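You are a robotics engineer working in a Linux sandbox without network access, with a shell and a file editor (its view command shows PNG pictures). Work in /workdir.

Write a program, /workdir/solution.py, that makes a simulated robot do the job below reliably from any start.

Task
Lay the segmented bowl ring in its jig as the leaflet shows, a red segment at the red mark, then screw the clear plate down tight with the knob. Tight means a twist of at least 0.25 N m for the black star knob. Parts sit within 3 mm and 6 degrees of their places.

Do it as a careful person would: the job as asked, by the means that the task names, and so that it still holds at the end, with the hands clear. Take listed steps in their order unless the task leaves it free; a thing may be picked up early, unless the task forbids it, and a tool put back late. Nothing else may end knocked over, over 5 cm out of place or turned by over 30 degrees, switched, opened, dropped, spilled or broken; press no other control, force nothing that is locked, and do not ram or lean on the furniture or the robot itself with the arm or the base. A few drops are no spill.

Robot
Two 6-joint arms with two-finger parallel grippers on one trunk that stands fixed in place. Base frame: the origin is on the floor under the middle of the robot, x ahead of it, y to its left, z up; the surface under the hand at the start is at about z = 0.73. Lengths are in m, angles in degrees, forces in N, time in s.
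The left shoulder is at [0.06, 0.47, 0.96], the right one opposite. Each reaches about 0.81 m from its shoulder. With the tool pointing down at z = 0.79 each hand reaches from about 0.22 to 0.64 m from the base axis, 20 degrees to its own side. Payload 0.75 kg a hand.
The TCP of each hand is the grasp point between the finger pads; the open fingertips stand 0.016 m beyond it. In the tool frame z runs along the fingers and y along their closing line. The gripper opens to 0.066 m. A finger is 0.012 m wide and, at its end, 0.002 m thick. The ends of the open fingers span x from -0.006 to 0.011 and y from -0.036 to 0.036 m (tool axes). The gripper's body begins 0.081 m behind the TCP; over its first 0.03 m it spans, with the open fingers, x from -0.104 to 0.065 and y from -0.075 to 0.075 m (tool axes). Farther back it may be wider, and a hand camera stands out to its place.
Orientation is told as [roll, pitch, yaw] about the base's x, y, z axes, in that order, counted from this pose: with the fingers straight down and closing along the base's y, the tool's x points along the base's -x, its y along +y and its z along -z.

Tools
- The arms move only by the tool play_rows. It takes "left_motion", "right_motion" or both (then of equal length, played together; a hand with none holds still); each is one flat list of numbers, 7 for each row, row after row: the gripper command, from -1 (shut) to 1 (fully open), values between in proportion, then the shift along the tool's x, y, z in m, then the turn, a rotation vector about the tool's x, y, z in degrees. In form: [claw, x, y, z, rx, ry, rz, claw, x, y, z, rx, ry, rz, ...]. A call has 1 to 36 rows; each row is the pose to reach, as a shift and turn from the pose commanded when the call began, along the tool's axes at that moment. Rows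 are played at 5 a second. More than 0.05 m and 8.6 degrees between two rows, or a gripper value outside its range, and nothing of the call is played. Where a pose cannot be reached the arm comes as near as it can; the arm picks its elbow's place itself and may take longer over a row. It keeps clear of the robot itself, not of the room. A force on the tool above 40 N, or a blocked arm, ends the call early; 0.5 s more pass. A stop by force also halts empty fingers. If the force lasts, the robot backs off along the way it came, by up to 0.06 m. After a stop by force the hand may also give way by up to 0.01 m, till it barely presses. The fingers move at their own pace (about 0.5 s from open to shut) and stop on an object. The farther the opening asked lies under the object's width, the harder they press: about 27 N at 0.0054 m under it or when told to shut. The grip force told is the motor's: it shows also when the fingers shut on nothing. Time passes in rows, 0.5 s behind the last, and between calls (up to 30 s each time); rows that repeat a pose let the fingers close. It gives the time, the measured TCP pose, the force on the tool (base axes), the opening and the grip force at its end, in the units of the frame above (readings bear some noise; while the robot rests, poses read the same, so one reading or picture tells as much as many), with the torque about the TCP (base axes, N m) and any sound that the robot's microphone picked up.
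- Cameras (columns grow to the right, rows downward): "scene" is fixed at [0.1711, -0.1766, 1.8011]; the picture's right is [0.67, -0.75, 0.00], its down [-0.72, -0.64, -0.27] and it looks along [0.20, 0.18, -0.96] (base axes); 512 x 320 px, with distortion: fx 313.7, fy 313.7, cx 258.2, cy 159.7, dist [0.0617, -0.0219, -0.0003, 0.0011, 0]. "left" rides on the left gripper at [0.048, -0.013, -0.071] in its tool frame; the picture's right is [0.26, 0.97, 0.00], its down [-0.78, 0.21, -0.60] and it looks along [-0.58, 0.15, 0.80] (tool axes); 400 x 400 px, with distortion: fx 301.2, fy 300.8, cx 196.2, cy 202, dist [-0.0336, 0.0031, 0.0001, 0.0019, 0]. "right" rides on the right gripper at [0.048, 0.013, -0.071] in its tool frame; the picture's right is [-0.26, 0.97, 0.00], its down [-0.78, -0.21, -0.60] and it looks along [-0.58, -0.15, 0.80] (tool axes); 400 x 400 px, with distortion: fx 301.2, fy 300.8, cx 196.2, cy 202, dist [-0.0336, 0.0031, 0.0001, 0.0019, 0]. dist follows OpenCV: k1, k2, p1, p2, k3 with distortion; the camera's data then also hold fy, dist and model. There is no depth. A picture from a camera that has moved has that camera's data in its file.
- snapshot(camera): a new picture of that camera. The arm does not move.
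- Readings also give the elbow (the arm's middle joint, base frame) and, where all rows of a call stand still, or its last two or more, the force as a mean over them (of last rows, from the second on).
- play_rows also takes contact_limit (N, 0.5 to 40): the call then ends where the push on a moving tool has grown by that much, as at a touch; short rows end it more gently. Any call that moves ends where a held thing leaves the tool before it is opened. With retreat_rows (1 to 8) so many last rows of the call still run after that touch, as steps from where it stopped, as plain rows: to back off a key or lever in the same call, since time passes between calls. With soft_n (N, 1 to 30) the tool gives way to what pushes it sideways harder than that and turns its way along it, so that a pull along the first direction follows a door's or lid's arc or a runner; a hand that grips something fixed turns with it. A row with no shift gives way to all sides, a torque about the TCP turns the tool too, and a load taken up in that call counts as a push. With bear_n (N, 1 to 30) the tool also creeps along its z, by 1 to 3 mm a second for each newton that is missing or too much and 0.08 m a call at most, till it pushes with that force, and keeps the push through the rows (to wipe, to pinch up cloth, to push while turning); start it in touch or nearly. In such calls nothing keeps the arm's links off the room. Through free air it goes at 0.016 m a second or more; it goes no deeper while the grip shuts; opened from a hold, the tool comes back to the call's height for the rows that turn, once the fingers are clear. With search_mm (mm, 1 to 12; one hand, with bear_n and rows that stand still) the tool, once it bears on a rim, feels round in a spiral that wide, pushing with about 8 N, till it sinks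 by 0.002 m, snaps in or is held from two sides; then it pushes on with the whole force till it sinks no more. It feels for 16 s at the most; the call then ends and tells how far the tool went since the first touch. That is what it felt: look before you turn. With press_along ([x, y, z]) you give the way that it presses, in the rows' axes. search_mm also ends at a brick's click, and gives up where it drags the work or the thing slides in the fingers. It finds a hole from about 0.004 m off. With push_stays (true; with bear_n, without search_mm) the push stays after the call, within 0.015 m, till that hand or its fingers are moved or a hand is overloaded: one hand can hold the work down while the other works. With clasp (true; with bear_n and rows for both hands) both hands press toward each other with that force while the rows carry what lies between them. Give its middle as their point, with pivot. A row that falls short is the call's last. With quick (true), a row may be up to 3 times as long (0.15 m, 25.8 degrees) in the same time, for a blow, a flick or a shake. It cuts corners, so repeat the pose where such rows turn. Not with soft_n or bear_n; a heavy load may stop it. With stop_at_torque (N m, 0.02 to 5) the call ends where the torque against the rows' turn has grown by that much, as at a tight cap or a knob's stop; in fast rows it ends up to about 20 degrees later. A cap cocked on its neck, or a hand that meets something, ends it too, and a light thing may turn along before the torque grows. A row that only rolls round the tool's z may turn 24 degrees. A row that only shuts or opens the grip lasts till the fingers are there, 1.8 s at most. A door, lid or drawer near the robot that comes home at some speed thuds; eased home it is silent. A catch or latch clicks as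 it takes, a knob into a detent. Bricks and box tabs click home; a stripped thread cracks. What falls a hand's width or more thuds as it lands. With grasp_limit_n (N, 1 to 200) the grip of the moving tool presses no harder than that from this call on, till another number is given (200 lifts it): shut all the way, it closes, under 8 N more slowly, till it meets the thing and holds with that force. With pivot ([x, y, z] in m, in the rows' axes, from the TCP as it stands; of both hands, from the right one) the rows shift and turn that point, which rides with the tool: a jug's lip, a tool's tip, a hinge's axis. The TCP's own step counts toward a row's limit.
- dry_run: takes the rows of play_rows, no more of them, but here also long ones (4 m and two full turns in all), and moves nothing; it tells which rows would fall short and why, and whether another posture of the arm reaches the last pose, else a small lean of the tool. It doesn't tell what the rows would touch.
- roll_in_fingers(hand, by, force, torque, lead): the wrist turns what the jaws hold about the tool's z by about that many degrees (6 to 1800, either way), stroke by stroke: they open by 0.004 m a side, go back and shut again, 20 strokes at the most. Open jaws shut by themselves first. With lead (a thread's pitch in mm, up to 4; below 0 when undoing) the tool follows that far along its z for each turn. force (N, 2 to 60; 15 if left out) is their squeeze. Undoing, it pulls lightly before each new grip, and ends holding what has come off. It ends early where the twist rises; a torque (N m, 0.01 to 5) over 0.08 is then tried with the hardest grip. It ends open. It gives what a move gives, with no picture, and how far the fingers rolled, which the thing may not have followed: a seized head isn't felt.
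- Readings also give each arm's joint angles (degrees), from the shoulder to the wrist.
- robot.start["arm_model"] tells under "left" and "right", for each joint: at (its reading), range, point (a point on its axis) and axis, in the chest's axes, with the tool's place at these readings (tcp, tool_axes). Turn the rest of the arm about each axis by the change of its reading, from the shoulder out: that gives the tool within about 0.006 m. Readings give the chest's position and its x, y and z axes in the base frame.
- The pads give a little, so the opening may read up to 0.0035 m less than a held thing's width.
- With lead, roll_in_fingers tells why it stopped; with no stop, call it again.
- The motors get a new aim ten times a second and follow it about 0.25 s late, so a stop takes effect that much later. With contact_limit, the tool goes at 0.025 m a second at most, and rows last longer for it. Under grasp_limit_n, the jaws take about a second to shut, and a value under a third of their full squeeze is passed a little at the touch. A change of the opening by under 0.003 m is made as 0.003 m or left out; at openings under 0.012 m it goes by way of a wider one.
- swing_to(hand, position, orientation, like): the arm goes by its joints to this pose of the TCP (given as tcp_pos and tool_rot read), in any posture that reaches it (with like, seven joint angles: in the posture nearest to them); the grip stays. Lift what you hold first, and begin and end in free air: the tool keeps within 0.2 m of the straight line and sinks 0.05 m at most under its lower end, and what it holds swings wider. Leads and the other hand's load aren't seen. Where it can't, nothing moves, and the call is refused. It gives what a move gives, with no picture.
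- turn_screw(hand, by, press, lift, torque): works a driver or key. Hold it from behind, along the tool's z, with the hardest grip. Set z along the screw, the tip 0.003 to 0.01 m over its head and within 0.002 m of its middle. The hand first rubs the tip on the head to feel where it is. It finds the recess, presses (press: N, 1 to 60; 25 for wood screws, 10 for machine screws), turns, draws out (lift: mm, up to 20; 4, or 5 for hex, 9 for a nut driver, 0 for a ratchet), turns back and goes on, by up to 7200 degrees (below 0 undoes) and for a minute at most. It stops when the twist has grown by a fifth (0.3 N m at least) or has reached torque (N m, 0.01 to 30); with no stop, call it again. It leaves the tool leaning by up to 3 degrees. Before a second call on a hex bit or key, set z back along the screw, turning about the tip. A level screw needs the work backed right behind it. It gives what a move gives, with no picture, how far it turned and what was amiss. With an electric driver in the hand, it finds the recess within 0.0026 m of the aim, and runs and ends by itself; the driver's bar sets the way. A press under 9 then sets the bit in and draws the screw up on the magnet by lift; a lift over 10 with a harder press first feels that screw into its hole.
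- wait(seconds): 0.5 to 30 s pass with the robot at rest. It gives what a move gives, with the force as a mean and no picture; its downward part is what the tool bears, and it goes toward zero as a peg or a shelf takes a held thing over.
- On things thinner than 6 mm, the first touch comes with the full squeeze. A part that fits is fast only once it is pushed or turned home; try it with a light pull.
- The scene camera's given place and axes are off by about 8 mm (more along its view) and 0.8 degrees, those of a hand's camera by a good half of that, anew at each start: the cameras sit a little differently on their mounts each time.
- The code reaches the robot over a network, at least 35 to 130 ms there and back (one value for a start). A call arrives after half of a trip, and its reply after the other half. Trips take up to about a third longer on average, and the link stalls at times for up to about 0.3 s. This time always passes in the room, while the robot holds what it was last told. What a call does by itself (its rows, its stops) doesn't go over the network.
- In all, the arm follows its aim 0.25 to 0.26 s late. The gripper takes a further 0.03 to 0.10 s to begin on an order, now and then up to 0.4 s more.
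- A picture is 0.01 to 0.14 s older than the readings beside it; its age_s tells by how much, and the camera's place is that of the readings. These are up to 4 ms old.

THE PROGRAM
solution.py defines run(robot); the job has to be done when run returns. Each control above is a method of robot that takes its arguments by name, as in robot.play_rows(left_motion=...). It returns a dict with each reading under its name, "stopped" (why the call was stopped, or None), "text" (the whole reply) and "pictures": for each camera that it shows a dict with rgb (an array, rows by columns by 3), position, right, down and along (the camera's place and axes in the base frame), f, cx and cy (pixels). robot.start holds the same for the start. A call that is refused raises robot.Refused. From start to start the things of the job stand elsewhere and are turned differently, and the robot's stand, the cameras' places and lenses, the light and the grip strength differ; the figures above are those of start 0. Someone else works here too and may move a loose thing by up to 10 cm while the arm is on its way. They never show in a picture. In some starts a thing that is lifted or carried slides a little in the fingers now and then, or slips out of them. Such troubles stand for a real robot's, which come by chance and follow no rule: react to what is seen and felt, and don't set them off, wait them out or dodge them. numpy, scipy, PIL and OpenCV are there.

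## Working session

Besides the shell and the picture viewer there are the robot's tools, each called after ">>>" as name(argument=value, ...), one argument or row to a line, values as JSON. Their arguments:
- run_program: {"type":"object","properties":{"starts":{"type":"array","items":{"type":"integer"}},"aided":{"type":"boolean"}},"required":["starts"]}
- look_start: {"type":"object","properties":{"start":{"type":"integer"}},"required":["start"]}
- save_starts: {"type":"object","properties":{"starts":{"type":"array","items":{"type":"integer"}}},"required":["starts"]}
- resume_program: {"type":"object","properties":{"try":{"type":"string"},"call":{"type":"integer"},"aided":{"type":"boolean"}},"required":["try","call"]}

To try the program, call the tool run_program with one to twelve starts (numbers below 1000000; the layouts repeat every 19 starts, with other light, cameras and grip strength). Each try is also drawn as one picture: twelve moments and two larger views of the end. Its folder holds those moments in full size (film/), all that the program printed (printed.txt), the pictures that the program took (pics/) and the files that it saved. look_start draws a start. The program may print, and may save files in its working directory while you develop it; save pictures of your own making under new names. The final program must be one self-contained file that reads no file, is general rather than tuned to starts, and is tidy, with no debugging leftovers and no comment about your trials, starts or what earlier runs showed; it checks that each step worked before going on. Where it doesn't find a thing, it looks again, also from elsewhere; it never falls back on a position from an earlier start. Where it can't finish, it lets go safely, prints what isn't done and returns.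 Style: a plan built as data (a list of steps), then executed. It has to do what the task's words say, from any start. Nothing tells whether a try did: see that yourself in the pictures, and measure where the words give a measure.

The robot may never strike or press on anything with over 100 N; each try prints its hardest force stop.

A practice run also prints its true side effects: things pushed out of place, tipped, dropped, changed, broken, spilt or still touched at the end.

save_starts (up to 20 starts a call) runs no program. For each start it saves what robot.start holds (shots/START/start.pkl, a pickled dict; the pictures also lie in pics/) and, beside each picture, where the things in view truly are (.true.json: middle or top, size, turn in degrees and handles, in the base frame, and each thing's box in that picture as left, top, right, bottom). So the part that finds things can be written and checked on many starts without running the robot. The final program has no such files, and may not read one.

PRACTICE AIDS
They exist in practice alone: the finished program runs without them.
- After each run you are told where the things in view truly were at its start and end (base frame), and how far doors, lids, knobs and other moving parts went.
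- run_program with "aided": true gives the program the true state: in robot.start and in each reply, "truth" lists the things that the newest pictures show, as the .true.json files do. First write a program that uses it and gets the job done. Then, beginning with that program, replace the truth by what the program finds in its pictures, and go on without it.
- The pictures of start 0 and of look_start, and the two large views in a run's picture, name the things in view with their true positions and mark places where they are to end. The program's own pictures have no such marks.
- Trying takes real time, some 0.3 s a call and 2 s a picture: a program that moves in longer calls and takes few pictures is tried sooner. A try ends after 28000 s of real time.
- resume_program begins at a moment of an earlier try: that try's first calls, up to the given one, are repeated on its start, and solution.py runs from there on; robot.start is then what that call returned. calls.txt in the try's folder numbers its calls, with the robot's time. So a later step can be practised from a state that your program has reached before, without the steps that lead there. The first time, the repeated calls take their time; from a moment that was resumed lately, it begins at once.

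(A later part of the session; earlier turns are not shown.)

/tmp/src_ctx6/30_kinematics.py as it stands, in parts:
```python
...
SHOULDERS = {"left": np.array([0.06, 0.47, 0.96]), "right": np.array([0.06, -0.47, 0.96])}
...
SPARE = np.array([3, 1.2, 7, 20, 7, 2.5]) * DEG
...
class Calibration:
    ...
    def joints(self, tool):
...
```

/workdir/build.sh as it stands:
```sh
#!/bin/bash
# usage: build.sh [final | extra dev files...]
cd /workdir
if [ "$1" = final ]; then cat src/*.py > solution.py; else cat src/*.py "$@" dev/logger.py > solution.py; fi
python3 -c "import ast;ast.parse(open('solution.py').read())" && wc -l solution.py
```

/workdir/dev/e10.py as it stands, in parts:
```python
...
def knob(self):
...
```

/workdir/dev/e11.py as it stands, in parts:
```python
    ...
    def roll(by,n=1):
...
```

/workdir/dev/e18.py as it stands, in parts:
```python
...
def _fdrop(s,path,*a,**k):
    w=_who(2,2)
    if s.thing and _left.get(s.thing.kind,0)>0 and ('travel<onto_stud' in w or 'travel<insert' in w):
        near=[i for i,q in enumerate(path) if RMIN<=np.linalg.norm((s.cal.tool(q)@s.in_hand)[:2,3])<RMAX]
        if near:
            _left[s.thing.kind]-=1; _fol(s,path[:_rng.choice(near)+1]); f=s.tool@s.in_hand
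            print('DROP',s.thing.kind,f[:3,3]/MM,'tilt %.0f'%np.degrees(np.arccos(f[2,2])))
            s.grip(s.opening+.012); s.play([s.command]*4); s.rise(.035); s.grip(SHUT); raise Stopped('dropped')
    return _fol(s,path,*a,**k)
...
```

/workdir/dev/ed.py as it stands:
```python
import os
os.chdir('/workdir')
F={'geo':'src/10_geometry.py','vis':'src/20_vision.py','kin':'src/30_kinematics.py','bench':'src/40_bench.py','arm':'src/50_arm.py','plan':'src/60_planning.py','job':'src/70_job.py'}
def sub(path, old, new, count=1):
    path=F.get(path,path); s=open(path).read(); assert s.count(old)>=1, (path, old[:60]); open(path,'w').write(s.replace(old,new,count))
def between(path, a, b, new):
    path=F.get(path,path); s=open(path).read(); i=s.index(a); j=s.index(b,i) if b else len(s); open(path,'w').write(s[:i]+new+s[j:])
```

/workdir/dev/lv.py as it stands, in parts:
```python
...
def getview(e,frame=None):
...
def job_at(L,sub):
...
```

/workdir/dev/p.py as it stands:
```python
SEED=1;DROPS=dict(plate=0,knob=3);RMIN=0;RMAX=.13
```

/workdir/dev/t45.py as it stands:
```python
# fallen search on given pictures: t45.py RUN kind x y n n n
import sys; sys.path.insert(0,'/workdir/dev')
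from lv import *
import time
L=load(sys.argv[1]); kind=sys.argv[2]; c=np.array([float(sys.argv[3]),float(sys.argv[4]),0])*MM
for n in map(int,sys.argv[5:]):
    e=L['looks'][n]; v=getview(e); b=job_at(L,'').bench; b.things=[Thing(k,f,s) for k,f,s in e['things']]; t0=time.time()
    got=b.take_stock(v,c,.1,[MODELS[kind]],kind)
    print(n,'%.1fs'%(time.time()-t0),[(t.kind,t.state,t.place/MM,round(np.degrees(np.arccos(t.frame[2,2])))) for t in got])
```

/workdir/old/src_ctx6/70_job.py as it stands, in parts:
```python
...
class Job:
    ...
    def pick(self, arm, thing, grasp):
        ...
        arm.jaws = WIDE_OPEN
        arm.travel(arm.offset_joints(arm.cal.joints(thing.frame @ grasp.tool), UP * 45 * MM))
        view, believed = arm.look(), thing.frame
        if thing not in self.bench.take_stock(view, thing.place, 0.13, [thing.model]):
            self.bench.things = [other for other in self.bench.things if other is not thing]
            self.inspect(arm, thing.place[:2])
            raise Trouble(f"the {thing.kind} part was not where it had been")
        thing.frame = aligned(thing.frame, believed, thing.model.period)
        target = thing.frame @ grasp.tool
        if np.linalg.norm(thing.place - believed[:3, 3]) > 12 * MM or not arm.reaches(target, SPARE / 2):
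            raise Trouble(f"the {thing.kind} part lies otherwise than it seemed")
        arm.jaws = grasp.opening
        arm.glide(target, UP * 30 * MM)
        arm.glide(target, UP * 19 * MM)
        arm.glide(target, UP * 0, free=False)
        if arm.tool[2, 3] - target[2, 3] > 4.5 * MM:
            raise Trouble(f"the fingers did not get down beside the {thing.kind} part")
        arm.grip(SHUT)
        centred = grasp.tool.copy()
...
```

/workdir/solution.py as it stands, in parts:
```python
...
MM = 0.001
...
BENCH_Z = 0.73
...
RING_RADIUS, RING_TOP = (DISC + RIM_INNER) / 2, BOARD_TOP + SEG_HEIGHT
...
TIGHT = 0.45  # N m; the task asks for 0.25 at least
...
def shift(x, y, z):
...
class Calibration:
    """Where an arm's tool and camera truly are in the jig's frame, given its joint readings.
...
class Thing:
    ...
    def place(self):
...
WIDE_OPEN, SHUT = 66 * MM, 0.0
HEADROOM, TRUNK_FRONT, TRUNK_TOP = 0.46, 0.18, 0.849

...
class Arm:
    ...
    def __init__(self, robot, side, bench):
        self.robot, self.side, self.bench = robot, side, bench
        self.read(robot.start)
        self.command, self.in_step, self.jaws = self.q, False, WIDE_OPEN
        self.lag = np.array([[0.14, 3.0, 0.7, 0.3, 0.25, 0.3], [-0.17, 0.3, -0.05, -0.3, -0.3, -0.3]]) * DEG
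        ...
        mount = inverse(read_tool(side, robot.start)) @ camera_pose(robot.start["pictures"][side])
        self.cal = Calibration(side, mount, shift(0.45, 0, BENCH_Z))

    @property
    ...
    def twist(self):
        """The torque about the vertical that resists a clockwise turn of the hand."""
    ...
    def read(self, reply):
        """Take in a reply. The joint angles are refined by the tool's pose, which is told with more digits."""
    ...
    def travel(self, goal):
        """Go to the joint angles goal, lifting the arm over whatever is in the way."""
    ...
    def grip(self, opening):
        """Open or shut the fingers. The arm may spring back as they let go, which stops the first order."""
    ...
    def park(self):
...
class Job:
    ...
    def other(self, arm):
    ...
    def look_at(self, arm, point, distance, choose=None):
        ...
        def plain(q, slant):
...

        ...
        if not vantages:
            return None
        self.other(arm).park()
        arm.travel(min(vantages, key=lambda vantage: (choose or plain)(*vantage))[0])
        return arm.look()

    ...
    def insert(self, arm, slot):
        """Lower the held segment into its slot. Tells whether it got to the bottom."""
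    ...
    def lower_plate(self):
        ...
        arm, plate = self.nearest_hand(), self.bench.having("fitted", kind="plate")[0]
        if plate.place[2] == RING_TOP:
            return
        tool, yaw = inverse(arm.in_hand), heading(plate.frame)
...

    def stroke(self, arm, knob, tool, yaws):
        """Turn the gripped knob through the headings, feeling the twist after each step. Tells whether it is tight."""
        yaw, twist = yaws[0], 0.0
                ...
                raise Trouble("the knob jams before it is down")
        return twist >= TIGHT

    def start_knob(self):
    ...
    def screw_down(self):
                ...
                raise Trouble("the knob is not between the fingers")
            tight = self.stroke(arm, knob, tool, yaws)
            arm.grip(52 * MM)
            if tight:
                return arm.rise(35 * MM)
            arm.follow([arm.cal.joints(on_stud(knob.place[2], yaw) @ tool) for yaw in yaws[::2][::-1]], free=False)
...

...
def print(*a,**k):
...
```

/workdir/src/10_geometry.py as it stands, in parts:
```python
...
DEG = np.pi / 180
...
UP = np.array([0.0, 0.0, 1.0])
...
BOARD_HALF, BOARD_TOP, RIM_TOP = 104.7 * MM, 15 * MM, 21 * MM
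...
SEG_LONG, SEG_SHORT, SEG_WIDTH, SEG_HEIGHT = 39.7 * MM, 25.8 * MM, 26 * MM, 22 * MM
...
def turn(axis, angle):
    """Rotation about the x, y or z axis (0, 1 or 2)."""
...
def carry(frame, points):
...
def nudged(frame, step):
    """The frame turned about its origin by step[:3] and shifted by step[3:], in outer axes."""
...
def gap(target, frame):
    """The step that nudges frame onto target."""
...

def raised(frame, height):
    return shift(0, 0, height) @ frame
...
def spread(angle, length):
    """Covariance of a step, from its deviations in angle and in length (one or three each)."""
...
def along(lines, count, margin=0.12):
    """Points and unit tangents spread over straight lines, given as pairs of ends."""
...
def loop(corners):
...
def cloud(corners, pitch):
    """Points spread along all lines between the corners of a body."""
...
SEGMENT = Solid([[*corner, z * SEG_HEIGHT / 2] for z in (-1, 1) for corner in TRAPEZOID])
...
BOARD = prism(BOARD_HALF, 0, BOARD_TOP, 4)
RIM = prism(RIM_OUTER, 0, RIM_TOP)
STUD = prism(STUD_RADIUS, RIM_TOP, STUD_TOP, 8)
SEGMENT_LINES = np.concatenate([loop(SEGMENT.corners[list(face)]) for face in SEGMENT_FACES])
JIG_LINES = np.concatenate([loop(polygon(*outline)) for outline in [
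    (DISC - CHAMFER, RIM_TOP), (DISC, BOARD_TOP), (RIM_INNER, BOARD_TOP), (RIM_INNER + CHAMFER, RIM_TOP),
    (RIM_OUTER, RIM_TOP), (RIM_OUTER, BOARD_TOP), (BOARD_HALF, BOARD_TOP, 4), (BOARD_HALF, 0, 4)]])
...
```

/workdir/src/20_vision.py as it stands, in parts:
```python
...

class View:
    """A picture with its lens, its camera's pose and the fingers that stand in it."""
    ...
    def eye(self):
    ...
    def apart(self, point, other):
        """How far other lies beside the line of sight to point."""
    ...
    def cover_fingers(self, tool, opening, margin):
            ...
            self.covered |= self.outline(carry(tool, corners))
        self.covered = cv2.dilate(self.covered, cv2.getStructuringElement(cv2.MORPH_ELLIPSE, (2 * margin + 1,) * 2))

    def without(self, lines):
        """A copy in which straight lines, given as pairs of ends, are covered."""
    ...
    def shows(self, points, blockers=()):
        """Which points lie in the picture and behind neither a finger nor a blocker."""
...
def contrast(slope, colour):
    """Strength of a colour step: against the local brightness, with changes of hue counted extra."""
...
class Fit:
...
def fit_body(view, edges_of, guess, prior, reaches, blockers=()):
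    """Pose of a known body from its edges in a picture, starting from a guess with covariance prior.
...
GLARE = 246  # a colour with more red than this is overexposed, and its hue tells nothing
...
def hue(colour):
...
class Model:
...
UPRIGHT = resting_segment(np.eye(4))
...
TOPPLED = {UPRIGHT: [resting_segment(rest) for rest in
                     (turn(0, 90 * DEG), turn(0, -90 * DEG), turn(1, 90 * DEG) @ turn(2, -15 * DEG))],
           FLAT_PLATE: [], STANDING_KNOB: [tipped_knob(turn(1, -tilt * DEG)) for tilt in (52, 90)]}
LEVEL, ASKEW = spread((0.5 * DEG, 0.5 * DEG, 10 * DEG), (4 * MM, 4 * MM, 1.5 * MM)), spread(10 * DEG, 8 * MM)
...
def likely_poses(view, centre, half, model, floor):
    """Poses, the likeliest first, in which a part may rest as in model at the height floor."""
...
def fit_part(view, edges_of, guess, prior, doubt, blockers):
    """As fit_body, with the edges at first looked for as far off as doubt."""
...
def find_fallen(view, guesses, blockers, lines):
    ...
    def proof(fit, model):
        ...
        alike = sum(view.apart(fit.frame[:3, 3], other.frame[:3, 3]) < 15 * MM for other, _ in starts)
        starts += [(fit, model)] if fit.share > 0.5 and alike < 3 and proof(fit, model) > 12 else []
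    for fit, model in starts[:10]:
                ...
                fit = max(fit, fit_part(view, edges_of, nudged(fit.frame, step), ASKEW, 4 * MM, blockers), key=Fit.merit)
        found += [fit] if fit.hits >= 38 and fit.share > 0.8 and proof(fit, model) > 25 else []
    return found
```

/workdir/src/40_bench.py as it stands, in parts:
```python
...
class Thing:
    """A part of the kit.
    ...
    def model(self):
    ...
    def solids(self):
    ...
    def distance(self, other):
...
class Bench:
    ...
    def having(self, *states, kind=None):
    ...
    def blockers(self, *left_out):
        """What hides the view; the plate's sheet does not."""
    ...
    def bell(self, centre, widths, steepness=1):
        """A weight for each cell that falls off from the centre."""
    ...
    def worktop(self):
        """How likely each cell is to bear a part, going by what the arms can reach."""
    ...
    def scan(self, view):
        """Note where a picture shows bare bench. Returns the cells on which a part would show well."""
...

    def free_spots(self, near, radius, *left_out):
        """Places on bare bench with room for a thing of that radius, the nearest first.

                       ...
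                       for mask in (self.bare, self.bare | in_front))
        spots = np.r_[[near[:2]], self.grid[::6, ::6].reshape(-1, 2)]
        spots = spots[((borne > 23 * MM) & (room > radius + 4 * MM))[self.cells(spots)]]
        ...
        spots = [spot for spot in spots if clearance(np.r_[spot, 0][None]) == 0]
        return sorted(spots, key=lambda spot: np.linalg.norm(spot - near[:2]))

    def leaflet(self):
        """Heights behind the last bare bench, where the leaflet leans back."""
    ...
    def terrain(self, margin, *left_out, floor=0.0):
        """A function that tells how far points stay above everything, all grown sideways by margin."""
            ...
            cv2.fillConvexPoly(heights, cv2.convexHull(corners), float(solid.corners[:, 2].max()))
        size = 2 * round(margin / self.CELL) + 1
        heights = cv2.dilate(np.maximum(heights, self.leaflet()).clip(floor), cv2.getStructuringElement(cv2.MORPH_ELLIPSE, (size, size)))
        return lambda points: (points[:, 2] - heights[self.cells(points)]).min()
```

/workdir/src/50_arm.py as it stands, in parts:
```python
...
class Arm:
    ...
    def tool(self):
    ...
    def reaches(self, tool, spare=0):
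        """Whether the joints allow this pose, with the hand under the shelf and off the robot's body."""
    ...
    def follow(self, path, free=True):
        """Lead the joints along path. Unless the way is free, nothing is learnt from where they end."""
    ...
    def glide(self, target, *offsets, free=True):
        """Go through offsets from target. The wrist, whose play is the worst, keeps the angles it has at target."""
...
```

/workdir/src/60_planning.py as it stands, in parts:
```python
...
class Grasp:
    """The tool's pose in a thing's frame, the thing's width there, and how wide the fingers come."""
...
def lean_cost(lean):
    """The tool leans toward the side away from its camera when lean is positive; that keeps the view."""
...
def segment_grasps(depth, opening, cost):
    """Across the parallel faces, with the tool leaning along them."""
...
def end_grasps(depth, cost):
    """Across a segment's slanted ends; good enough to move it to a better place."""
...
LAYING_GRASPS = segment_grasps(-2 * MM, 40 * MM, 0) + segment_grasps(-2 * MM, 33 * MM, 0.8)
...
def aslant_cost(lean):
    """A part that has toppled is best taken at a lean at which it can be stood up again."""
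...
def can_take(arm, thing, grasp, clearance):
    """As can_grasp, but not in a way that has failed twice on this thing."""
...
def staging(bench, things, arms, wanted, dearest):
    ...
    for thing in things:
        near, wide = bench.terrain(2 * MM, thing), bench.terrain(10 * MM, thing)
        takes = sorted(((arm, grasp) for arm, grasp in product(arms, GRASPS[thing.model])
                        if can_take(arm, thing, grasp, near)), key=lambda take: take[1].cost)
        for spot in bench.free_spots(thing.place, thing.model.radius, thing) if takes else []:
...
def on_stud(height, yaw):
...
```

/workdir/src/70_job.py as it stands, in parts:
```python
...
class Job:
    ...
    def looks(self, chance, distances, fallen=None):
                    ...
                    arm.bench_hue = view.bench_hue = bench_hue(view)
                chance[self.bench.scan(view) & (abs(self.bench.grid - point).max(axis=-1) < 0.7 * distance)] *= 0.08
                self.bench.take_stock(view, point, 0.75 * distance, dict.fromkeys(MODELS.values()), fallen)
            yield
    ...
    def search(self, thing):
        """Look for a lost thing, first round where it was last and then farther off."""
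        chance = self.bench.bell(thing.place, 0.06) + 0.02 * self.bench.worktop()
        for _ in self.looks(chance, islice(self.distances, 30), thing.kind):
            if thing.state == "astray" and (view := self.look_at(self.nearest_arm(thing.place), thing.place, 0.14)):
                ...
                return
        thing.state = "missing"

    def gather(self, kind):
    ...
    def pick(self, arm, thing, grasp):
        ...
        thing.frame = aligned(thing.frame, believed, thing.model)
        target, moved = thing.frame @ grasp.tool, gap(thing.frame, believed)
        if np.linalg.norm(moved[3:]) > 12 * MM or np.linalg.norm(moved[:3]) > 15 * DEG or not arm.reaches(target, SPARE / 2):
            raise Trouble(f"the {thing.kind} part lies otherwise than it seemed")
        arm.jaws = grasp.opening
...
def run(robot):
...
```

View /workdir/dev/a.png

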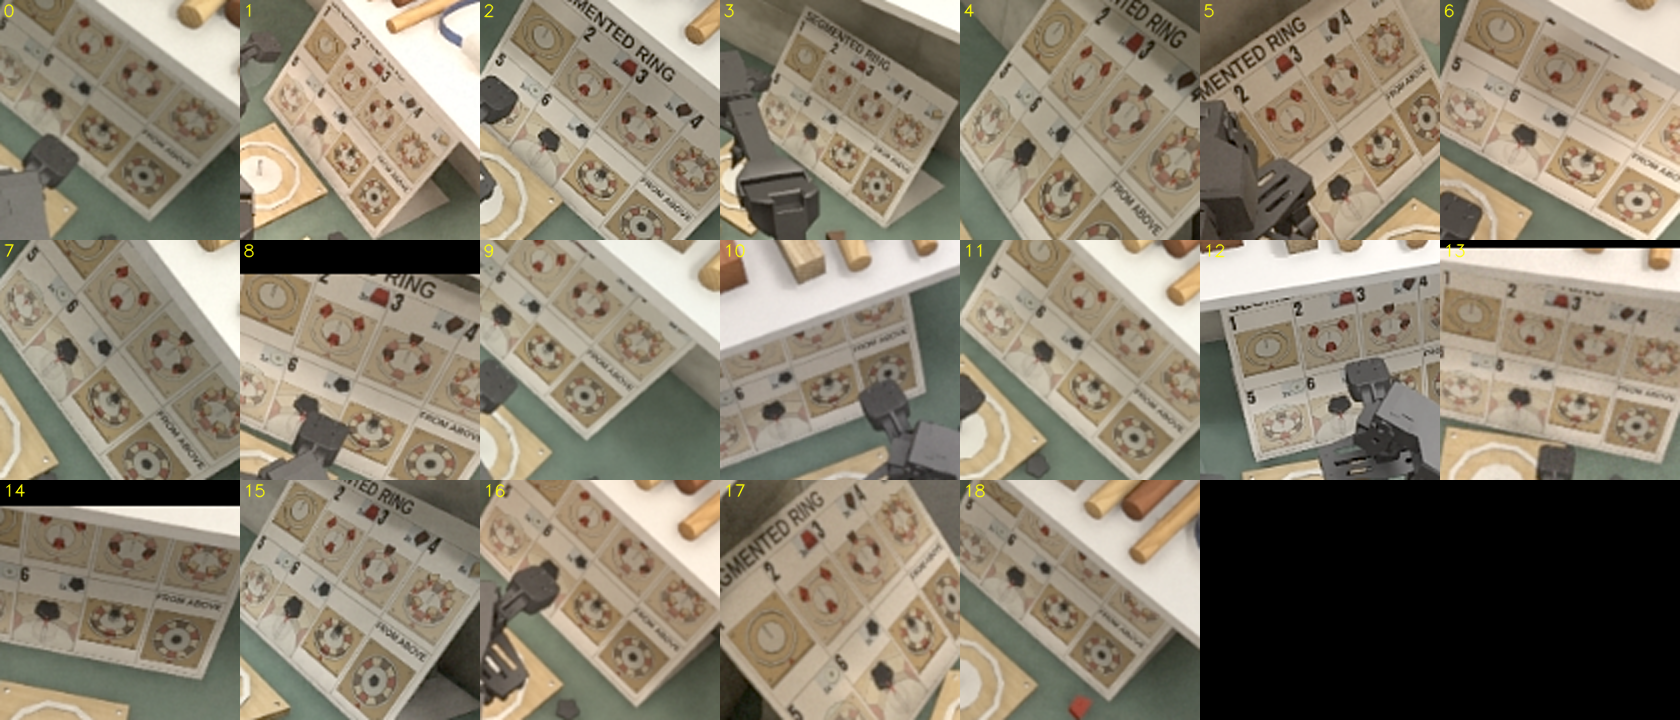

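```bash
cd /workdir && cat > /tmp/e4.py <<'EOF'
import sys,re; sys.path.insert(0,'/workdir/dev')
from ed import *
s=open(F['job']).read()
s=''.join(l for l in s.splitlines(True) if not re.match(r'\s*(debug\(|\(print if twist)',l))
open(F['job'],'w').write(s)
sub('job','''        self.other(arm).park()
        arm.travel(min(vantages''','''        self.other(arm).park()
        arm.jaws = WIDE_OPEN
        arm.travel(min(vantages''')
sub('job','feeling the twist after each step. Tells whether it is tight."""','feeling the twist after each step. Returns the last twist."""')
sub('job','''        return twist >= TIGHT
''','''        return twist
''')
sub('job','''            tight = self.stroke(arm, knob, tool, yaws)
            arm.grip(52 * MM)
            if tight:
''','''            twist = self.stroke(arm, knob, tool, yaws)
            arm.grip(52 * MM)
            if twist >= TIGHT:
                print(f"The knob is tight, at {twist:.2f} N m.")
''')
sub('job','''        if plate.place[2] == RING_TOP:
''','''        if np.isclose(plate.place[2], RING_TOP):
''')
sub('arm','''        self.cal = Calibration(side, mount, shift(0.45, 0, BENCH_Z))
''','''        self.cal = Calibration(side, mount, WORK_AREA)
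''')
sub('arm','''HEADROOM, TRUNK_FRONT''','''WORK_AREA = shift(0.45, 0, BENCH_Z)  # the middle of the area in which the jig is looked for
HEADROOM, TRUNK_FRONT''')
EOF
python3 /tmp/e4.py; grep -n "debug" src/*.py; ./build.sh final; cat > dev/lint.py <<'EOF'
import ast,re,collections
s=open('/workdir/solution.py').read(); t=ast.parse(s)
words=collections.Counter(re.findall(r'[A-Za-z_]\w*',s))
names=set()
for n in ast.walk(t):
    if isinstance(n,(ast.FunctionDef,ast.ClassDef)): names.add(n.name)
    if isinstance(n,ast.alias): names.add(n.asname or n.name)
    if isinstance(n,ast.Name) and isinstance(n.ctx,ast.Store): names.add(n.id)
    if isinstance(n,ast.Attribute) and isinstance(n.ctx,ast.Store): names.add(n.attr)
print('once:',sorted(n for n in names if words[n]<2))
for f in ast.walk(t):
    if isinstance(f,ast.FunctionDef):
        st={n.id for n in ast.walk(f) if isinstance(n,ast.Name) and isinstance(n.ctx,ast.Store)}|{a.arg for a in f.args.args}
        ld={n.id for n in ast.walk(f) if isinstance(n,ast.Name) and isinstance(n.ctx,ast.Load)}
        if st-ld-{'_','self'}: print(f.name,st-ld-{'_','self'})
L=s.splitlines(); print(len(L),'lines; >120:',sum(len(l)>120 for l in L),'max',max(map(len,L)))
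EOF
python3 dev/lint.py; awk 'length>120{print FILENAME":"FNR": "$0}' src/*.py | cut -c5-
```

```text
1811 solution.py
once: []
plate_edges {'eye'}
1811 lines; >120: 27 max 137
10_geometry.py:175:         return np.stack([np.interp(np.arange(count) * run[-1] / count, run, axis) for axis in self.corners[ring].T], axis=1)
20_vision.py:53:         view.covered = cv2.polylines(self.covered.copy(), np.clip(pixels, -5000, 5000).round().astype(np.int32), False, 1,
20_vision.py:279:     return (np.linalg.norm(hue(colours) - view.bench_hue, axis=-1) < 0.09) & (colours[..., 1] > 25) & (colours[..., 0] < GLARE)
20_vision.py:348: STANDING_KNOB = Model(KNOB, np.eye(4), star(KNOB_RADIUS, KNOB_LOBE, KNOB_HEIGHT - MM, 20), 72 * DEG, tell_knob, [knob_edges])
20_vision.py:364:     sharp = [np.minimum(contrast(slopes[0] * np.cos(a) + slopes[1] * np.sin(a), level), 3) for a in np.arange(24) * 7.5 * DEG]
20_vision.py:369:         points, tangents = along(loop(carry(turn(2, angle), outline)), 20 // len(outline), 0.12 if len(outline) < 8 else 0.5)
20_vision.py:371:         votes = np.array([np.roll(sharp[k], -np.round(p[:2] / step).astype(int), (0, 1)) for p, k in zip(points, across)])
20_vision.py:391:     return fit_body(view, edges_of, guess, prior, np.maximum(np.array([doubt, 2.4 * MM, 1.6 * MM]) * scale, (4, 3, 2)), blockers)
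20_vision.py:408:     """Fits of the parts that lie anyhow near the guesses, given as (model, pose). Edges on the known lines prove nothing."""
20_vision.py:420:                 fit = max(fit, fit_part(view, edges_of, nudged(fit.frame, step), ASKEW, 4 * MM, blockers), key=Fit.merit)
40_bench.py:99:                 if view.shows(carry(fit.frame, points[-1])).mean() > 0.9 and clearance(carry(fit.frame, points[0])) < 14 * MM]
40_bench.py:123:             self.bare |= np.linalg.norm(self.grid - new.place[:2], axis=-1) < (new.model.radius + 8 * MM) * (new.state == "loose")
40_bench.py:167:         heights = cv2.dilate(np.maximum(heights, self.leaflet()).clip(floor), cv2.getStructuringElement(cv2.MORPH_ELLIPSE, (size, size)))
50_arm.py:73:         load = [carry(self.in_hand, cloud(solid.corners, 10 * MM)) for solid in self.thing.model.shape] if self.thing else []
50_arm.py:98:         stop = self.reply["stopped"] or next((key for key in self.reply if "out of reach" in key or "would meet" in key), None)
50_arm.py:189:             while lifts[k] < 40 * DEG and clearance(carry(self.cal.tool(q - [0, lifts[k], 0, 0, 0, 0]), points)) < margin:
60_planning.py:35:     return [Grasp(turn(2, yaw) @ leaning(lean, depth, 8 * MM * lean / (40 * DEG)), SEG_WIDTH - MM, opening, cost + lean_cost(lean))
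60_planning.py:52: GRASPS = {UPRIGHT: LAYING_GRASPS + segment_grasps(5.6 * MM, 33 * MM, 3) + end_grasps(-3 * MM, 4) + end_grasps(5.6 * MM, 7),
60_planning.py:71:             grasps += [Grasp(flip @ turn(2, yaw + crosswise) @ turn(1, lean) @ tip, width, opening, cost + aslant_cost(lean) + extra)
60_planning.py:72:                        for crosswise, width, opening, extra in [(0, SEG_WIDTH - MM, 42 * MM, 0), (np.pi / 2, 36.5 * MM, 54 * MM, 2)]]
60_planning.py:102:     alike = [arm is other and np.linalg.norm(gap(grasp.tool, tried.tool)[:3]) < 12 * DEG for other, tried in thing.failures]
60_planning.py:220:     fine = {(arm, stance) for arm, stance in product(arms, stances) if len(sweep(arm, stances[stance], height, -SPARE)) > 8}
70_job.py:119:         return min(self.arms, key=lambda arm: np.linalg.norm(carry(arm.cal.jig, np.r_[point, 0][:3]) - SHOULDERS[arm.side]))
70_job.py:138:         if np.linalg.norm(moved[3:]) > 12 * MM or np.linalg.norm(moved[:3]) > 15 * DEG or not arm.reaches(target, SPARE / 2):
70_job.py:251:         fit = fit_body(view, segment_edges, meant, spread(2 * DEG, 2 * MM), (12, 8, 5, 3, 3), self.bench.blockers(thing))
70_job.py:284:                 arm.glide(target, *(way * size - UP * MM for way in (-outward, sideways, outward, -sideways, -outward, 0)), free=False)
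70_job.py:356:             arm.follow([arm.cal.joints(on_stud(knob.place[2] - 2 * MM * far_up, angle) @ tool) for angle in between], free=False)
```

```bash
cd /workdir && cat > /tmp/e5.py <<'EOF'
import sys,re; sys.path.insert(0,'/workdir/dev')
from ed import *
sub('geo','''        return np.stack([np.interp(np.arange(count) * run[-1] / count, run, axis) for axis in self.corners[ring].T], axis=1)
''','''        stops = np.linspace(0, run[-1], count, endpoint=False)
        return np.stack([np.interp(stops, run, axis) for axis in self.corners[ring].T], axis=1)
''')
sub('vis','''        view.covered = cv2.polylines(self.covered.copy(), np.clip(pixels, -5000, 5000).round().astype(np.int32), False, 1,
                                     round(3 * MM * self.focal[0] / self.eye[2]))
''','''        pixels, width = np.clip(pixels, -5000, 5000).round().astype(np.int32), 3 * MM * self.focal[0] / self.eye[2]
        view.covered = cv2.polylines(self.covered.copy(), pixels, False, 1, round(width))
''')
sub('vis','''    return (np.linalg.norm(hue(colours) - view.bench_hue, axis=-1) < 0.09) & (colours[..., 1] > 25) & (colours[..., 0] < GLARE)
''','''    well_lit = (colours[..., 1] > 25) & (colours[..., 0] < GLARE)
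    return well_lit & (np.linalg.norm(hue(colours) - view.bench_hue, axis=-1) < 0.09)
''')
sub('vis','''72 * DEG, tell_knob, [knob_edges])''','''72 * DEG,
                      tell_knob, [knob_edges])''')
sub('vis','''    sharp = [np.minimum(contrast(slopes[0] * np.cos(a) + slopes[1] * np.sin(a), level), 3) for a in np.arange(24) * 7.5 * DEG]
''','''    sharp = [np.minimum(contrast(slopes[0] * np.cos(angle) + slopes[1] * np.sin(angle), level), 3)
             for angle in np.arange(24) * 7.5 * DEG]
''')
sub('vis','''        points, tangents = along(loop(carry(turn(2, angle), outline)), 20 // len(outline), 0.12 if len(outline) < 8 else 0.5)
''','''        lines = loop(carry(turn(2, angle), outline))
        points, tangents = along(lines, 20 // len(lines), 0.12 if len(lines) < 8 else 0.5)
''')
sub('vis','''        votes = np.array([np.roll(sharp[k], -np.round(p[:2] / step).astype(int), (0, 1)) for p, k in zip(points, across)])
''','''        offsets = np.round(points[:, :2] / step).astype(int)
        votes = np.array([np.roll(sharp[k], -offset, (0, 1)) for offset, k in zip(offsets, across)])
''')
sub('vis','''    return fit_body(view, edges_of, guess, prior, np.maximum(np.array([doubt, 2.4 * MM, 1.6 * MM]) * scale, (4, 3, 2)), blockers)
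''','''    reaches = np.maximum(np.array([doubt, 2.4 * MM, 1.6 * MM]) * scale, (4, 3, 2))
    return fit_body(view, edges_of, guess, prior, reaches, blockers)
''')
sub('vis','''    """Fits of the parts that lie anyhow near the guesses, given as (model, pose). Edges on the known lines prove nothing."""
''','''    """Fits of the parts that lie anyhow near the guesses, given as (model, pose).

    The best rough fits are shaken into better ones. Edges that lie on the known lines prove nothing.
    """
''')
sub('vis','''                fit = max(fit, fit_part(view, edges_of, nudged(fit.frame, step), ASKEW, 4 * MM, blockers), key=Fit.merit)
''','''                shaken = fit_part(view, edges_of, nudged(fit.frame, step), ASKEW, 4 * MM, blockers)
                fit = max(fit, shaken, key=Fit.merit)
''')
sub('bench','''.mean() > 0.9 and clearance(carry(fit.frame, points[0])) < 14 * MM]''','''.mean() > 0.9
                and clearance(carry(fit.frame, points[0])) < 14 * MM]''')
sub('bench','''            self.bare |= np.linalg.norm(self.grid - new.place[:2], axis=-1) < (new.model.radius + 8 * MM) * (new.state == "loose")
''','''            if new.state == "loose":
                self.bare |= np.linalg.norm(self.grid - new.place[:2], axis=-1) < new.model.radius + 8 * MM
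''')
sub('bench','''        size = 2 * round(margin / self.CELL) + 1
        heights = cv2.dilate(np.maximum(heights, self.leaflet()).clip(floor), cv2.getStructuringElement(cv2.MORPH_ELLIPSE, (size, size)))
''','''        heights = grown(np.maximum(heights, self.leaflet()).clip(floor), round(margin / self.CELL))
''')
sub('vis','''cv2.dilate(self.covered, cv2.getStructuringElement(cv2.MORPH_ELLIPSE, (2 * margin + 1,) * 2))''','grown(self.covered, margin)')
sub('vis','''class View:''','''def grown(image, radius):
    return cv2.dilate(image, cv2.getStructuringElement(cv2.MORPH_ELLIPSE, (2 * radius + 1,) * 2))


class View:''')
sub('arm','''        load = [carry(self.in_hand, cloud(solid.corners, 10 * MM)) for solid in self.thing.model.shape] if self.thing else []
''','''        shape = self.thing.model.shape if self.thing else []
        load = [carry(self.in_hand, cloud(solid.corners, 10 * MM)) for solid in shape]
''')
sub('arm','''        stop = self.reply["stopped"] or next((key for key in self.reply if "out of reach" in key or "would meet" in key), None)
        if stop:
''','''        remarks = (key for key in self.reply if "out of reach" in key or "would meet" in key)
        if stop := self.reply["stopped"] or next(remarks, None):
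''')
sub('arm','''            while lifts[k] < 40 * DEG and clearance(carry(self.cal.tool(q - [0, lifts[k], 0, 0, 0, 0]), points)) < margin:
''','''            while lifts[k] < 40 * DEG and clearance(carry(self.cal.tool(q - lifts[k] * np.eye(6)[1]), points)) < margin:
''')
sub('plan','''SEG_WIDTH - MM, opening, cost + lean_cost(lean))
''','''SEG_WIDTH - MM, opening,
                  cost + lean_cost(lean))
''')
sub('plan','''GRASPS = {UPRIGHT: LAYING_GRASPS + segment_grasps(5.6 * MM, 33 * MM, 3) + end_grasps(-3 * MM, 4) + end_grasps(5.6 * MM, 7),
''','''SHIFTING_GRASPS = segment_grasps(5.6 * MM, 33 * MM, 3) + end_grasps(-3 * MM, 4) + end_grasps(5.6 * MM, 7)
GRASPS = {UPRIGHT: LAYING_GRASPS + SHIFTING_GRASPS,
''')
sub('plan','''            grasps += [Grasp(flip @ turn(2, yaw + crosswise) @ turn(1, lean) @ tip, width, opening, cost + aslant_cost(lean) + extra)
                       for crosswise, width, opening, extra in [(0, SEG_WIDTH - MM, 42 * MM, 0), (np.pi / 2, 36.5 * MM, 54 * MM, 2)]]
''','''            tool, price = turn(2, yaw) @ turn(1, lean) @ tip, cost + aslant_cost(lean)
            grasps += [Grasp(flip @ tool, SEG_WIDTH - MM, 42 * MM, price),
                       Grasp(flip @ turn(2, np.pi / 2) @ tool, 36.5 * MM, 54 * MM, price + 2)]
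''')
sub('plan','''    alike = [arm is other and np.linalg.norm(gap(grasp.tool, tried.tool)[:3]) < 12 * DEG for other, tried in thing.failures]
''','''    alike = [np.linalg.norm(gap(grasp.tool, tried.tool)[:3]) < 12 * DEG for by, tried in thing.failures if by is arm]
''')
sub('plan','''    fine = {(arm, stance) for arm, stance in product(arms, stances) if len(''','''    fine = {(arm, stance) for arm, stance in product(arms, stances)
            if len(''')
sub('job','''        return min(self.arms, key=lambda arm: np.linalg.norm(carry(arm.cal.jig, np.r_[point, 0][:3]) - SHOULDERS[arm.side]))
''','''        point = np.r_[point, 0][:3]
        return min(self.arms, key=lambda arm: np.linalg.norm(carry(arm.cal.jig, point) - SHOULDERS[arm.side]))
''')
sub('job','''        target, moved = thing.frame @ grasp.tool, gap(thing.frame, believed)
        if np.linalg.norm(moved[3:]) > 12 * MM or np.linalg.norm(moved[:3]) > 15 * DEG or not arm.reaches(target, SPARE / 2):
''','''        target = thing.frame @ grasp.tool
        if not near(thing.frame, believed, 12 * MM, 15 * DEG) or not arm.reaches(target, SPARE / 2):
''')
sub('geo','''def raised(frame''','''def near(frame, other, length, angle):
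    step = gap(frame, other)
    return np.linalg.norm(step[3:]) < length and np.linalg.norm(step[:3]) < angle


def raised(frame''')
sub('job','''        fit = fit_body(view, segment_edges, meant, spread(2 * DEG, 2 * MM), (12, 8, 5, 3, 3), self.bench.blockers(thing))
        miss = gap(fit.frame, meant)
        return fit.share > 0.5 and np.linalg.norm(miss[3:]) < 3 * MM and np.linalg.norm(miss[:3]) < 6 * DEG
''','''        blockers = self.bench.blockers(thing)
        fit = fit_body(view, segment_edges, meant, spread(2 * DEG, 2 * MM), (12, 8, 5, 3, 3), blockers)
        return fit.share > 0.5 and near(fit.frame, meant, 3 * MM, 6 * DEG)
''')
sub('job','''                arm.glide(target, *(way * size - UP * MM for way in (-outward, sideways, outward, -sideways, -outward, 0)), free=False)
''','''                wiggle = (-outward, sideways, outward, -sideways, -outward, 0)
                arm.glide(target, *(way * size - UP * MM for way in wiggle), free=False)
''')
sub('job','''            arm.follow([arm.cal.joints(on_stud(knob.place[2] - 2 * MM * far_up, angle) @ tool) for angle in between], free=False)
''','''            height = knob.place[2] - 2 * MM * far_up
            arm.follow([arm.cal.joints(on_stud(height, angle) @ tool) for angle in between], free=False)
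''')
sub('plan','''        near, wide = bench.terrain(2 * MM, thing), bench.terrain(10 * MM, thing)''','''        narrow, wide = bench.terrain(2 * MM, thing), bench.terrain(10 * MM, thing)''')
sub('plan','can_take(arm, thing, grasp, near))','can_take(arm, thing, grasp, narrow))')
sub('bench','''    def free_spots(self, near, radius, *left_out):
        """Places on bare bench with room for a thing of that radius, the nearest first.''','''    def free_spots(self, point, radius, *left_out):
        """Places on bare bench with room for a thing of that radius, the nearest to point first.''')
sub('bench','np.r_[[near[:2]]','np.r_[[point[:2]]'); sub('bench','spot - near[:2]','spot - point[:2]')
EOF
python3 /tmp/e5.py; ./build.sh final; python3 dev/lint.py; grep -nw near src/*.py | grep -v '"""' | cut -c1-110; sed -i 's/near=\[i for/nr=[i for/; s/if near:/if nr:/; s/choice(near)/choice(nr)/' dev/e18.py
echo "SEED=2;DROPS=dict(pale=5);RMIN=0;RMAX=.11" > dev/p.py; python3 dev/resume.py 043_start103 "'pale', 7" - dev/p.py dev/e18.py
```

```text
1840 solution.py
once: []
plate_edges {'eye'}
1840 lines; >120: 0 max 120
src/10_geometry.py:92:def near(frame, other, length, angle):
src/70_job.py:139:        if not near(thing.frame, believed, 12 * MM, 15 * DEG) or not arm.reaches(target, SPA
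src/70_job.py:254:        return fit.share > 0.5 and near(fit.frame, meant, 3 * MM, 6 * DEG)
1953 solution.py
043_start103 call 210
```

>>> resume_program(
  try="043_start103",
  call=210,
  aided=true,
)

```text
start 103: the program ran to its end; ended at 1171 s after 96 calls; force stops 0; side effects: none; picture: runs/044_start103/film.png
truly, at the start (base frame, m): red segment middle [0.43, 0.334, 0.741], turned -146.0 degrees; pale segment middle [0.333, -0.1, 0.741], turned 45.0 degrees; dark segment middle [0.276, 0.102, 0.741], turned -88.0 degrees; pale segment middle [0.32, -0.17, 0.741], turned 11.0 degrees; red segment middle [0.459, -0.178, 0.741], turned 8.0 degrees; pale segment middle [0.3, 0.463, 0.741], turned -53.0 degrees; dark segment middle [0.289, -0.025, 0.741], turned 123.0 degrees; pale segment middle [0.328, 0.353, 0.741], turned 85.0 degrees; red segment middle [0.301, -0.253, 0.741], turned 145.0 degrees; pale segment middle [0.342, 0.292, 0.741], turned 75.0 degrees; dark segment middle [0.451, -0.104, 0.741], turned 161.0 degrees; pale segment middle [0.392, 0.18, 0.741], turned -40.0 degrees; clear press plate middle [0.568, 0.318, 0.742], turned -98.0 degrees; black star knob middle [0.517, -0.137, 0.742], turned -86.0 degrees; ring leaflet middle [0.687, -0.012, 0.863], turned -88.0 degrees; dark wooden button middle [0.365, 0.63, 0.749], turned -90.0 degrees
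truly, at the end (base frame, m): red segment middle [0.404, 0.05, 0.756], turned -90.0 degrees; pale segment middle [0.333, -0.1, 0.741], turned 45.0 degrees; dark segment middle [0.434, -0.004, 0.756], turned -30.0 degrees; pale segment middle [0.32, -0.17, 0.741], turned 11.0 degrees; red segment middle [0.495, -0.004, 0.756], turned 30.0 degrees; pale segment middle [0.3, 0.463, 0.741], turned -53.0 degrees; dark segment middle [0.527, 0.048, 0.756], turned 89.0 degrees; pale segment middle [0.328, 0.353, 0.741], turned 85.0 degrees; red segment middle [0.495, 0.104, 0.756], turned 150.0 degrees; pale segment middle [0.521, 0.081, 0.761], turned 109.0 degrees; dark segment middle [0.435, 0.104, 0.756], turned -150.0 degrees; pale segment middle [0.392, 0.18, 0.741], turned -40.0 degrees; clear press plate middle [0.568, 0.318, 0.742], turned -98.0 degrees; black star knob middle [0.517, -0.137, 0.742], turned -86.0 degrees; ring leaflet middle [0.687, -0.012, 0.863], turned -88.0 degrees; fittings block middle [0.365, 0.7, 0.74], turned -90.0 degrees
[221] DROP pale [59.72 34.46 60.87] tilt 2
[225] Trying again: dropped
[306]   search pale missing [ 98.49 599.17   5.31] [ 0.48 -0.84 -0.23] 79
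calls 306 t 1170.6 cpu 372
```

```bash
cd /workdir && python3 - <<'EOF'
import sys; sys.path.insert(0,'/workdir/dev')
from lv import *
L=load('044'); P=np.array([56,31,31])*MM; out=[]
for n,e in L['looks'].items():
    if n>221:
        v=getview(e); t=[t for t in e['truth'] if 'pale seg' in t['name'] and abs(t['centre'][0]-.521)<.003]
        fs=[f for f in L['log'] if f['kind']=='fit' and f['n']==n and f['body']!='jig_edges' and v.apart(P,f['frame'][:3,3])<.008]
        b=max(fs,key=lambda f:f['hits']*(f['share']-.5),default=None)
        if v.shows(P[None]).all(): print(n,'d %.2f'%np.linalg.norm(v.eye-P),t and t[0].get('tilt'),b and (b['hits'],round(b['share'],2),b['frame'][:3,3]/MM,round(np.degrees(np.arccos(abs(b['frame'][2,2])))))); out.append(n)
os.system('python3 /workdir/dev/t39.py '+' '.join(f'044:{n}:56:31:31:90' for n in out[:4])+'>/dev/null')
EOF
```

```text
229 d 0.15 69 (62, np.float64(0.97), array([56.4, 31.3, 31.9]), 70)
231 d 0.18 69 (23, np.float64(0.61), array([49.9, 28.8, 29.7]), 4)
243 d 0.18 69 (62, np.float64(0.81), array([59.3, 35.1, 42.6]), 83)
252 d 0.24 69 (22, np.float64(1.0), array([56.6, 25.1, 13.5]), 88)
```

View /workdir/dev/a.png

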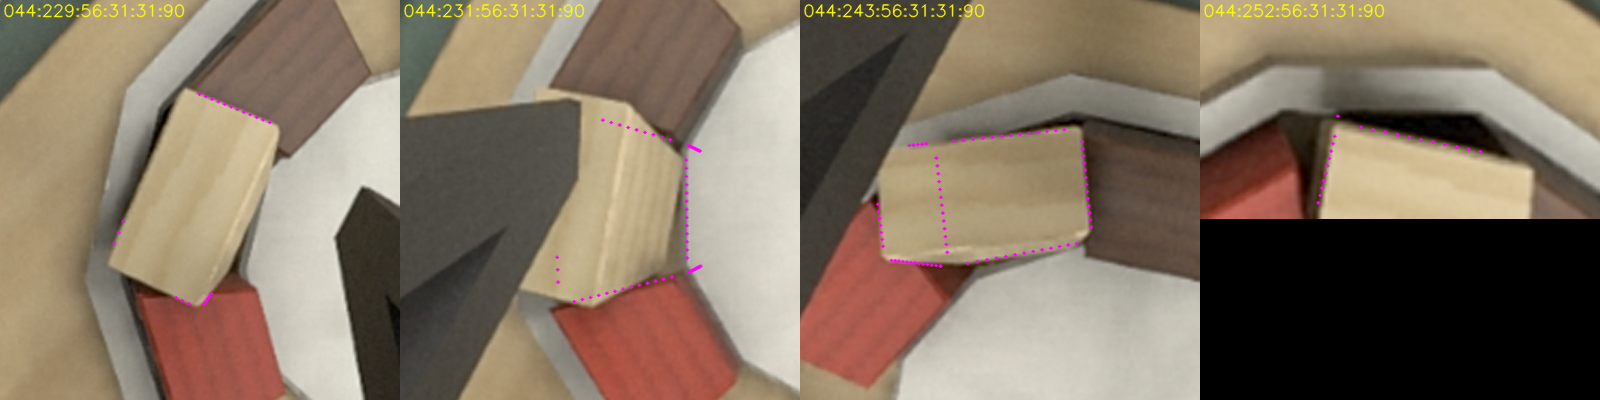

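```bash
cd /workdir && cat > /tmp/e6.py <<'EOF'
import sys,re; sys.path.insert(0,'/workdir/dev')
from ed import *
sub('vis','''        found += [fit] if fit.hits >= 38 and fit.share > 0.8 and proof(fit, model) > 25 else []
''','''        found += [fit] if fit.hits >= 38 and fit.share > 0.8 and proof(fit, model) > 5 + 100 * (1 - fit.share) else []
''')
sub('vis','alike < 3 and proof(fit, model) > 12','alike < 3 and proof(fit, model) > 8')
sub('job','''                chance[self.bench.scan(view) & (abs(self.bench.grid - point).max(axis=-1) < 0.7 * distance)] *= 0.08
''','''                shown = self.bench.scan(view) & (abs(self.bench.grid - point).max(axis=-1) < 0.7 * distance)
                chance[shown] *= 0.25 if fallen else 0.08
''')
sub('job','''        chance = self.bench.bell(thing.place, 0.06) + 0.02 * self.bench.worktop()
''','''        last, chance = thing.frame, self.bench.bell(thing.place, 0.06) + 0.01 * self.bench.worktop()
''')
sub('job','''        thing.state = "missing"
''','''        thing.frame, thing.state = last, "missing"
''')
EOF
python3 /tmp/e6.py; python3 dev/t45.py 044 pale 56 31 229 231 243; python3 dev/t40.py 038 039 -v | grep -v ^hit
```

```text
229 13.0s []
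231 12.4s [('pale', 'loose', array([-72.8, 129.3,  11.1]), 0)]
243 13.3s [('pale', 'astray', array([ 55. , -31.9,  30. ]), 5)]
pics 60 s/pic 12.7
far  hit 60 miss 4 false 8 pos err [ 2.7 10.7 17.8] tilt err [ 1.4  6.2 88.8] bad 13
near hit 4 miss 0 false 0 pos err [1.1 3.7 4.6] tilt err [ 1.4  7.9 10.3] bad 1
false 038:197:-3:-64:19 pale d 0.26 tilt 0
false 038:244:51:33:25 pale d 0.24 tilt 0
miss 038:249:56:-37:33 pale d 0.21 tilt 28
false 038:272:3:-61:14 pale d 0.18 tilt 0
false 038:272:54:29:12 pale d 0.18 tilt 0
miss 038:277:56:-37:33 pale d 0.18 tilt 28
false 038:296:-2:64:14 pale d 0.19 tilt 0
miss 038:298:-48:-30:32 pale d 0.22 tilt 91
miss 038:319:56:-37:33 pale d 0.25 tilt 28
false 038:322:-57:31:26 pale d 0.18 tilt 0
false 039:288:-120:-57:2 pale d 0.22 tilt 0
false 039:309:6:-57:23 pale d 0.25 tilt 0
```

```bash
cd /workdir && python3 - <<'EOF'
import sys; sys.path.insert(0,'/workdir/dev')
import lv
from lv import *
L=load('044'); e=L['looks'][229]; v=getview(e); b=job_at(L,'').bench; b.things=[Thing(k,f,s) for k,f,s in e['things']]
P=np.array([56,31,31])*MM
fs=[f for f in L['log'] if f['kind']=='fit' and f['n']==229 and v.apart(P,f['frame'][:3,3])<.008]
f=max(fs,key=lambda f:f['hits']*(f['share']-.5)); fr=f['frame']
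fitted=b.having('fitted'); lines=np.concatenate([JIG_LINES,*(carry(t.frame,SEGMENT_LINES) for t in fitted)]); bl=[BOARD,RIM,STUD,*(t.solids[0] for t in fitted)]
print('proof',fit_part(v.without(lines),segment_edges,fr,spread(.01*DEG,.01*MM),0,bl).hits,'shows',v.shows(carry(fr,cloud(SEGMENT.corners,.008))).mean())
print('guesses near',[(k,round(fl*1e3),rest.tell(v,carry(g,rest.top),bl)) for k,rest in enumerate([UPRIGHT,*TOPPLED[UPRIGHT]]) for fl in (0,RIM_TOP,RING_TOP) for g in likely_poses(v,P,.1,rest,fl) if v.apart(P,g[:3,3])<.008])
O=pickle.load(open('t40.pkl','rb')); LS={r:load(r) for r in('038','039')}
for o in O:
    if o[0]=='false' or (o[0]=='hit' and np.linalg.norm(o[5][:2])<.09 and o[4]=='pale'):
        e=LS[o[1]]['looks'][o[2]]; v=getview(e); fit_=[Thing(k,f,s) for k,f,s in e['things'] if s=='fitted']; fr=o[7][2]
        lines=np.concatenate([JIG_LINES,*(carry(t.frame,SEGMENT_LINES) for t in fit_)]); bl=[BOARD,RIM,STUD,*(t.solids[0] for t in fit_)]
        a=fit_part(v,segment_edges,fr,spread(.01*DEG,.01*MM),0,bl); sunk=min(s.distance(carry(fr,cloud(SEGMENT.corners,.008))).min() for s in [BOARD,*(t.solids[0] for t in fit_)])
        print(o[0],o[2],a.hits,round(a.share,2),'proof',fit_part(v.without(lines),segment_edges,fr,spread(.01*DEG,.01*MM),0,bl).hits,'tilt %.0f sunk %.0f'%(np.degrees(np.arccos(abs(fr[2,2]))),sunk/MM),end=' | ')
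EOF
```

```text
proof 23 shows 1.0
guesses near [(0, 0, 'pale'), (0, 21, 'pale'), (0, 37, 'pale'), (1, 21, 'pale'), (1, 21, 'pale'), (1, 37, 'pale'), (1, 37, 'pale'), (2, 0, 'pale'), (2, 21, 'pale'), (2, 37, 'pale'), (3, 21, 'pale'), (3, 37, 'pale')]
hit 197 52 1.0 proof 37 tilt 85 sunk -6 | false 197 56 0.89 proof 9 tilt 21 sunk -7 | hit 199 24 0.49 proof 15 tilt 89 sunk -4 | hit 201 52 1.0 proof 43 tilt 88 sunk 2 | hit 203 52 1.0 proof 39 tilt 79 sunk -6 | hit 224 85 0.93 proof 62 tilt 88 sunk 0 | hit 244 39 0.8 proof 21 tilt 14 sunk -7 | false 244 45 0.9 proof 9 tilt 6 sunk -3 | hit 247 95 0.92 proof 54 tilt 27 sunk -1 | hit 249 99 0.98 proof 67 tilt 88 sunk -0 | hit 252 80 1.0 proof 41 tilt 26 sunk -2 | hit 270 88 0.97 proof 39 tilt 89 sunk -0 | hit 270 68 0.75 proof 32 tilt 27 sunk -3 | hit 272 39 0.75 proof 29 tilt 11 sunk -7 | false 272 38 0.97 proof 24 tilt 5 sunk -7 | false 272 39 0.93 proof 28 tilt 75 sunk -7 | hit 274 66 0.84 proof 43 tilt 30 sunk -2 | false 296 38 0.97 proof 12 tilt 4 sunk -7 | hit 319 77 0.87 proof 29 tilt 85 sunk -1 | false 322 37 0.95 proof 12 tilt 6 sunk -2 | hit 326 99 0.93 proof 62 tilt 89 sunk 0 | hit 282 51 0.98 proof 33 tilt 2 sunk -1 | hit 284 52 1.0 proof 37 tilt 2 sunk -2 | hit 288 50 0.96 proof 35 tilt 4 sunk -3 | false 288 17 0.52 proof 17 tilt 84 sunk -5 | hit 292 50 0.96 proof 34 tilt 2 sunk -2 | hit 309 52 1.0 proof 29 tilt 5 sunk 3 | hit 309 86 1.0 proof 65 tilt 0 sunk -2 | false 309 59 0.88 proof 23 tilt 20 sunk -7 | hit 311 51 0.98 proof 27 tilt 1 sunk 4 | hit 311 51 0.98 proof 38 tilt 3 sunk -3 | hit 315 52 1.0 proof 32 tilt 2 sunk 3 | hit 315 51 0.98 proof 32 tilt 2 sunk -6 | hit 317 65 1.0 proof 37 tilt 1 sunk 4 | hit 334 79 0.89 proof 67 tilt 89 sunk 7 | hit 336 63 0.82 proof 55 tilt 88 sunk 3 | hit 338 51 0.98 proof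 44 tilt 90 sunk 1 | hit 340 75 0.96 proof 66 tilt 90 sunk 5 | hit 356 78 0.9 proof 59 tilt 86 sunk 1 | hit 362 52 1.0 proof 44 tilt 71 sunk -6 | 
```

```bash
cd /workdir && python3 - <<'EOF'
import sys; sys.path.insert(0,'/workdir/dev')
from ed import *
sub('vis','proof(fit, model) > 5 + 100 * (1 - fit.share)','proof(fit, model) > 70 - 55 * fit.share')
sub('vis','proof(fit, model) > 8','proof(fit, model) > 12')
EOF
python3 dev/t40.py 038 039;  python3 dev/resume.py 043_start103 "'pale', 7" - dev/p.py dev/e18.py
```

```text
pics 60 s/pic 11.8
far  hit 60 miss 4 false 3 pos err [ 2.2  7.4 17.8] tilt err [ 1.4  4.9 88.8] bad 9
near hit 4 miss 0 false 0 pos err [1.1 3.7 4.6] tilt err [ 1.4  7.9 10.3] bad 1
1954 solution.py
043_start103 call 210
```

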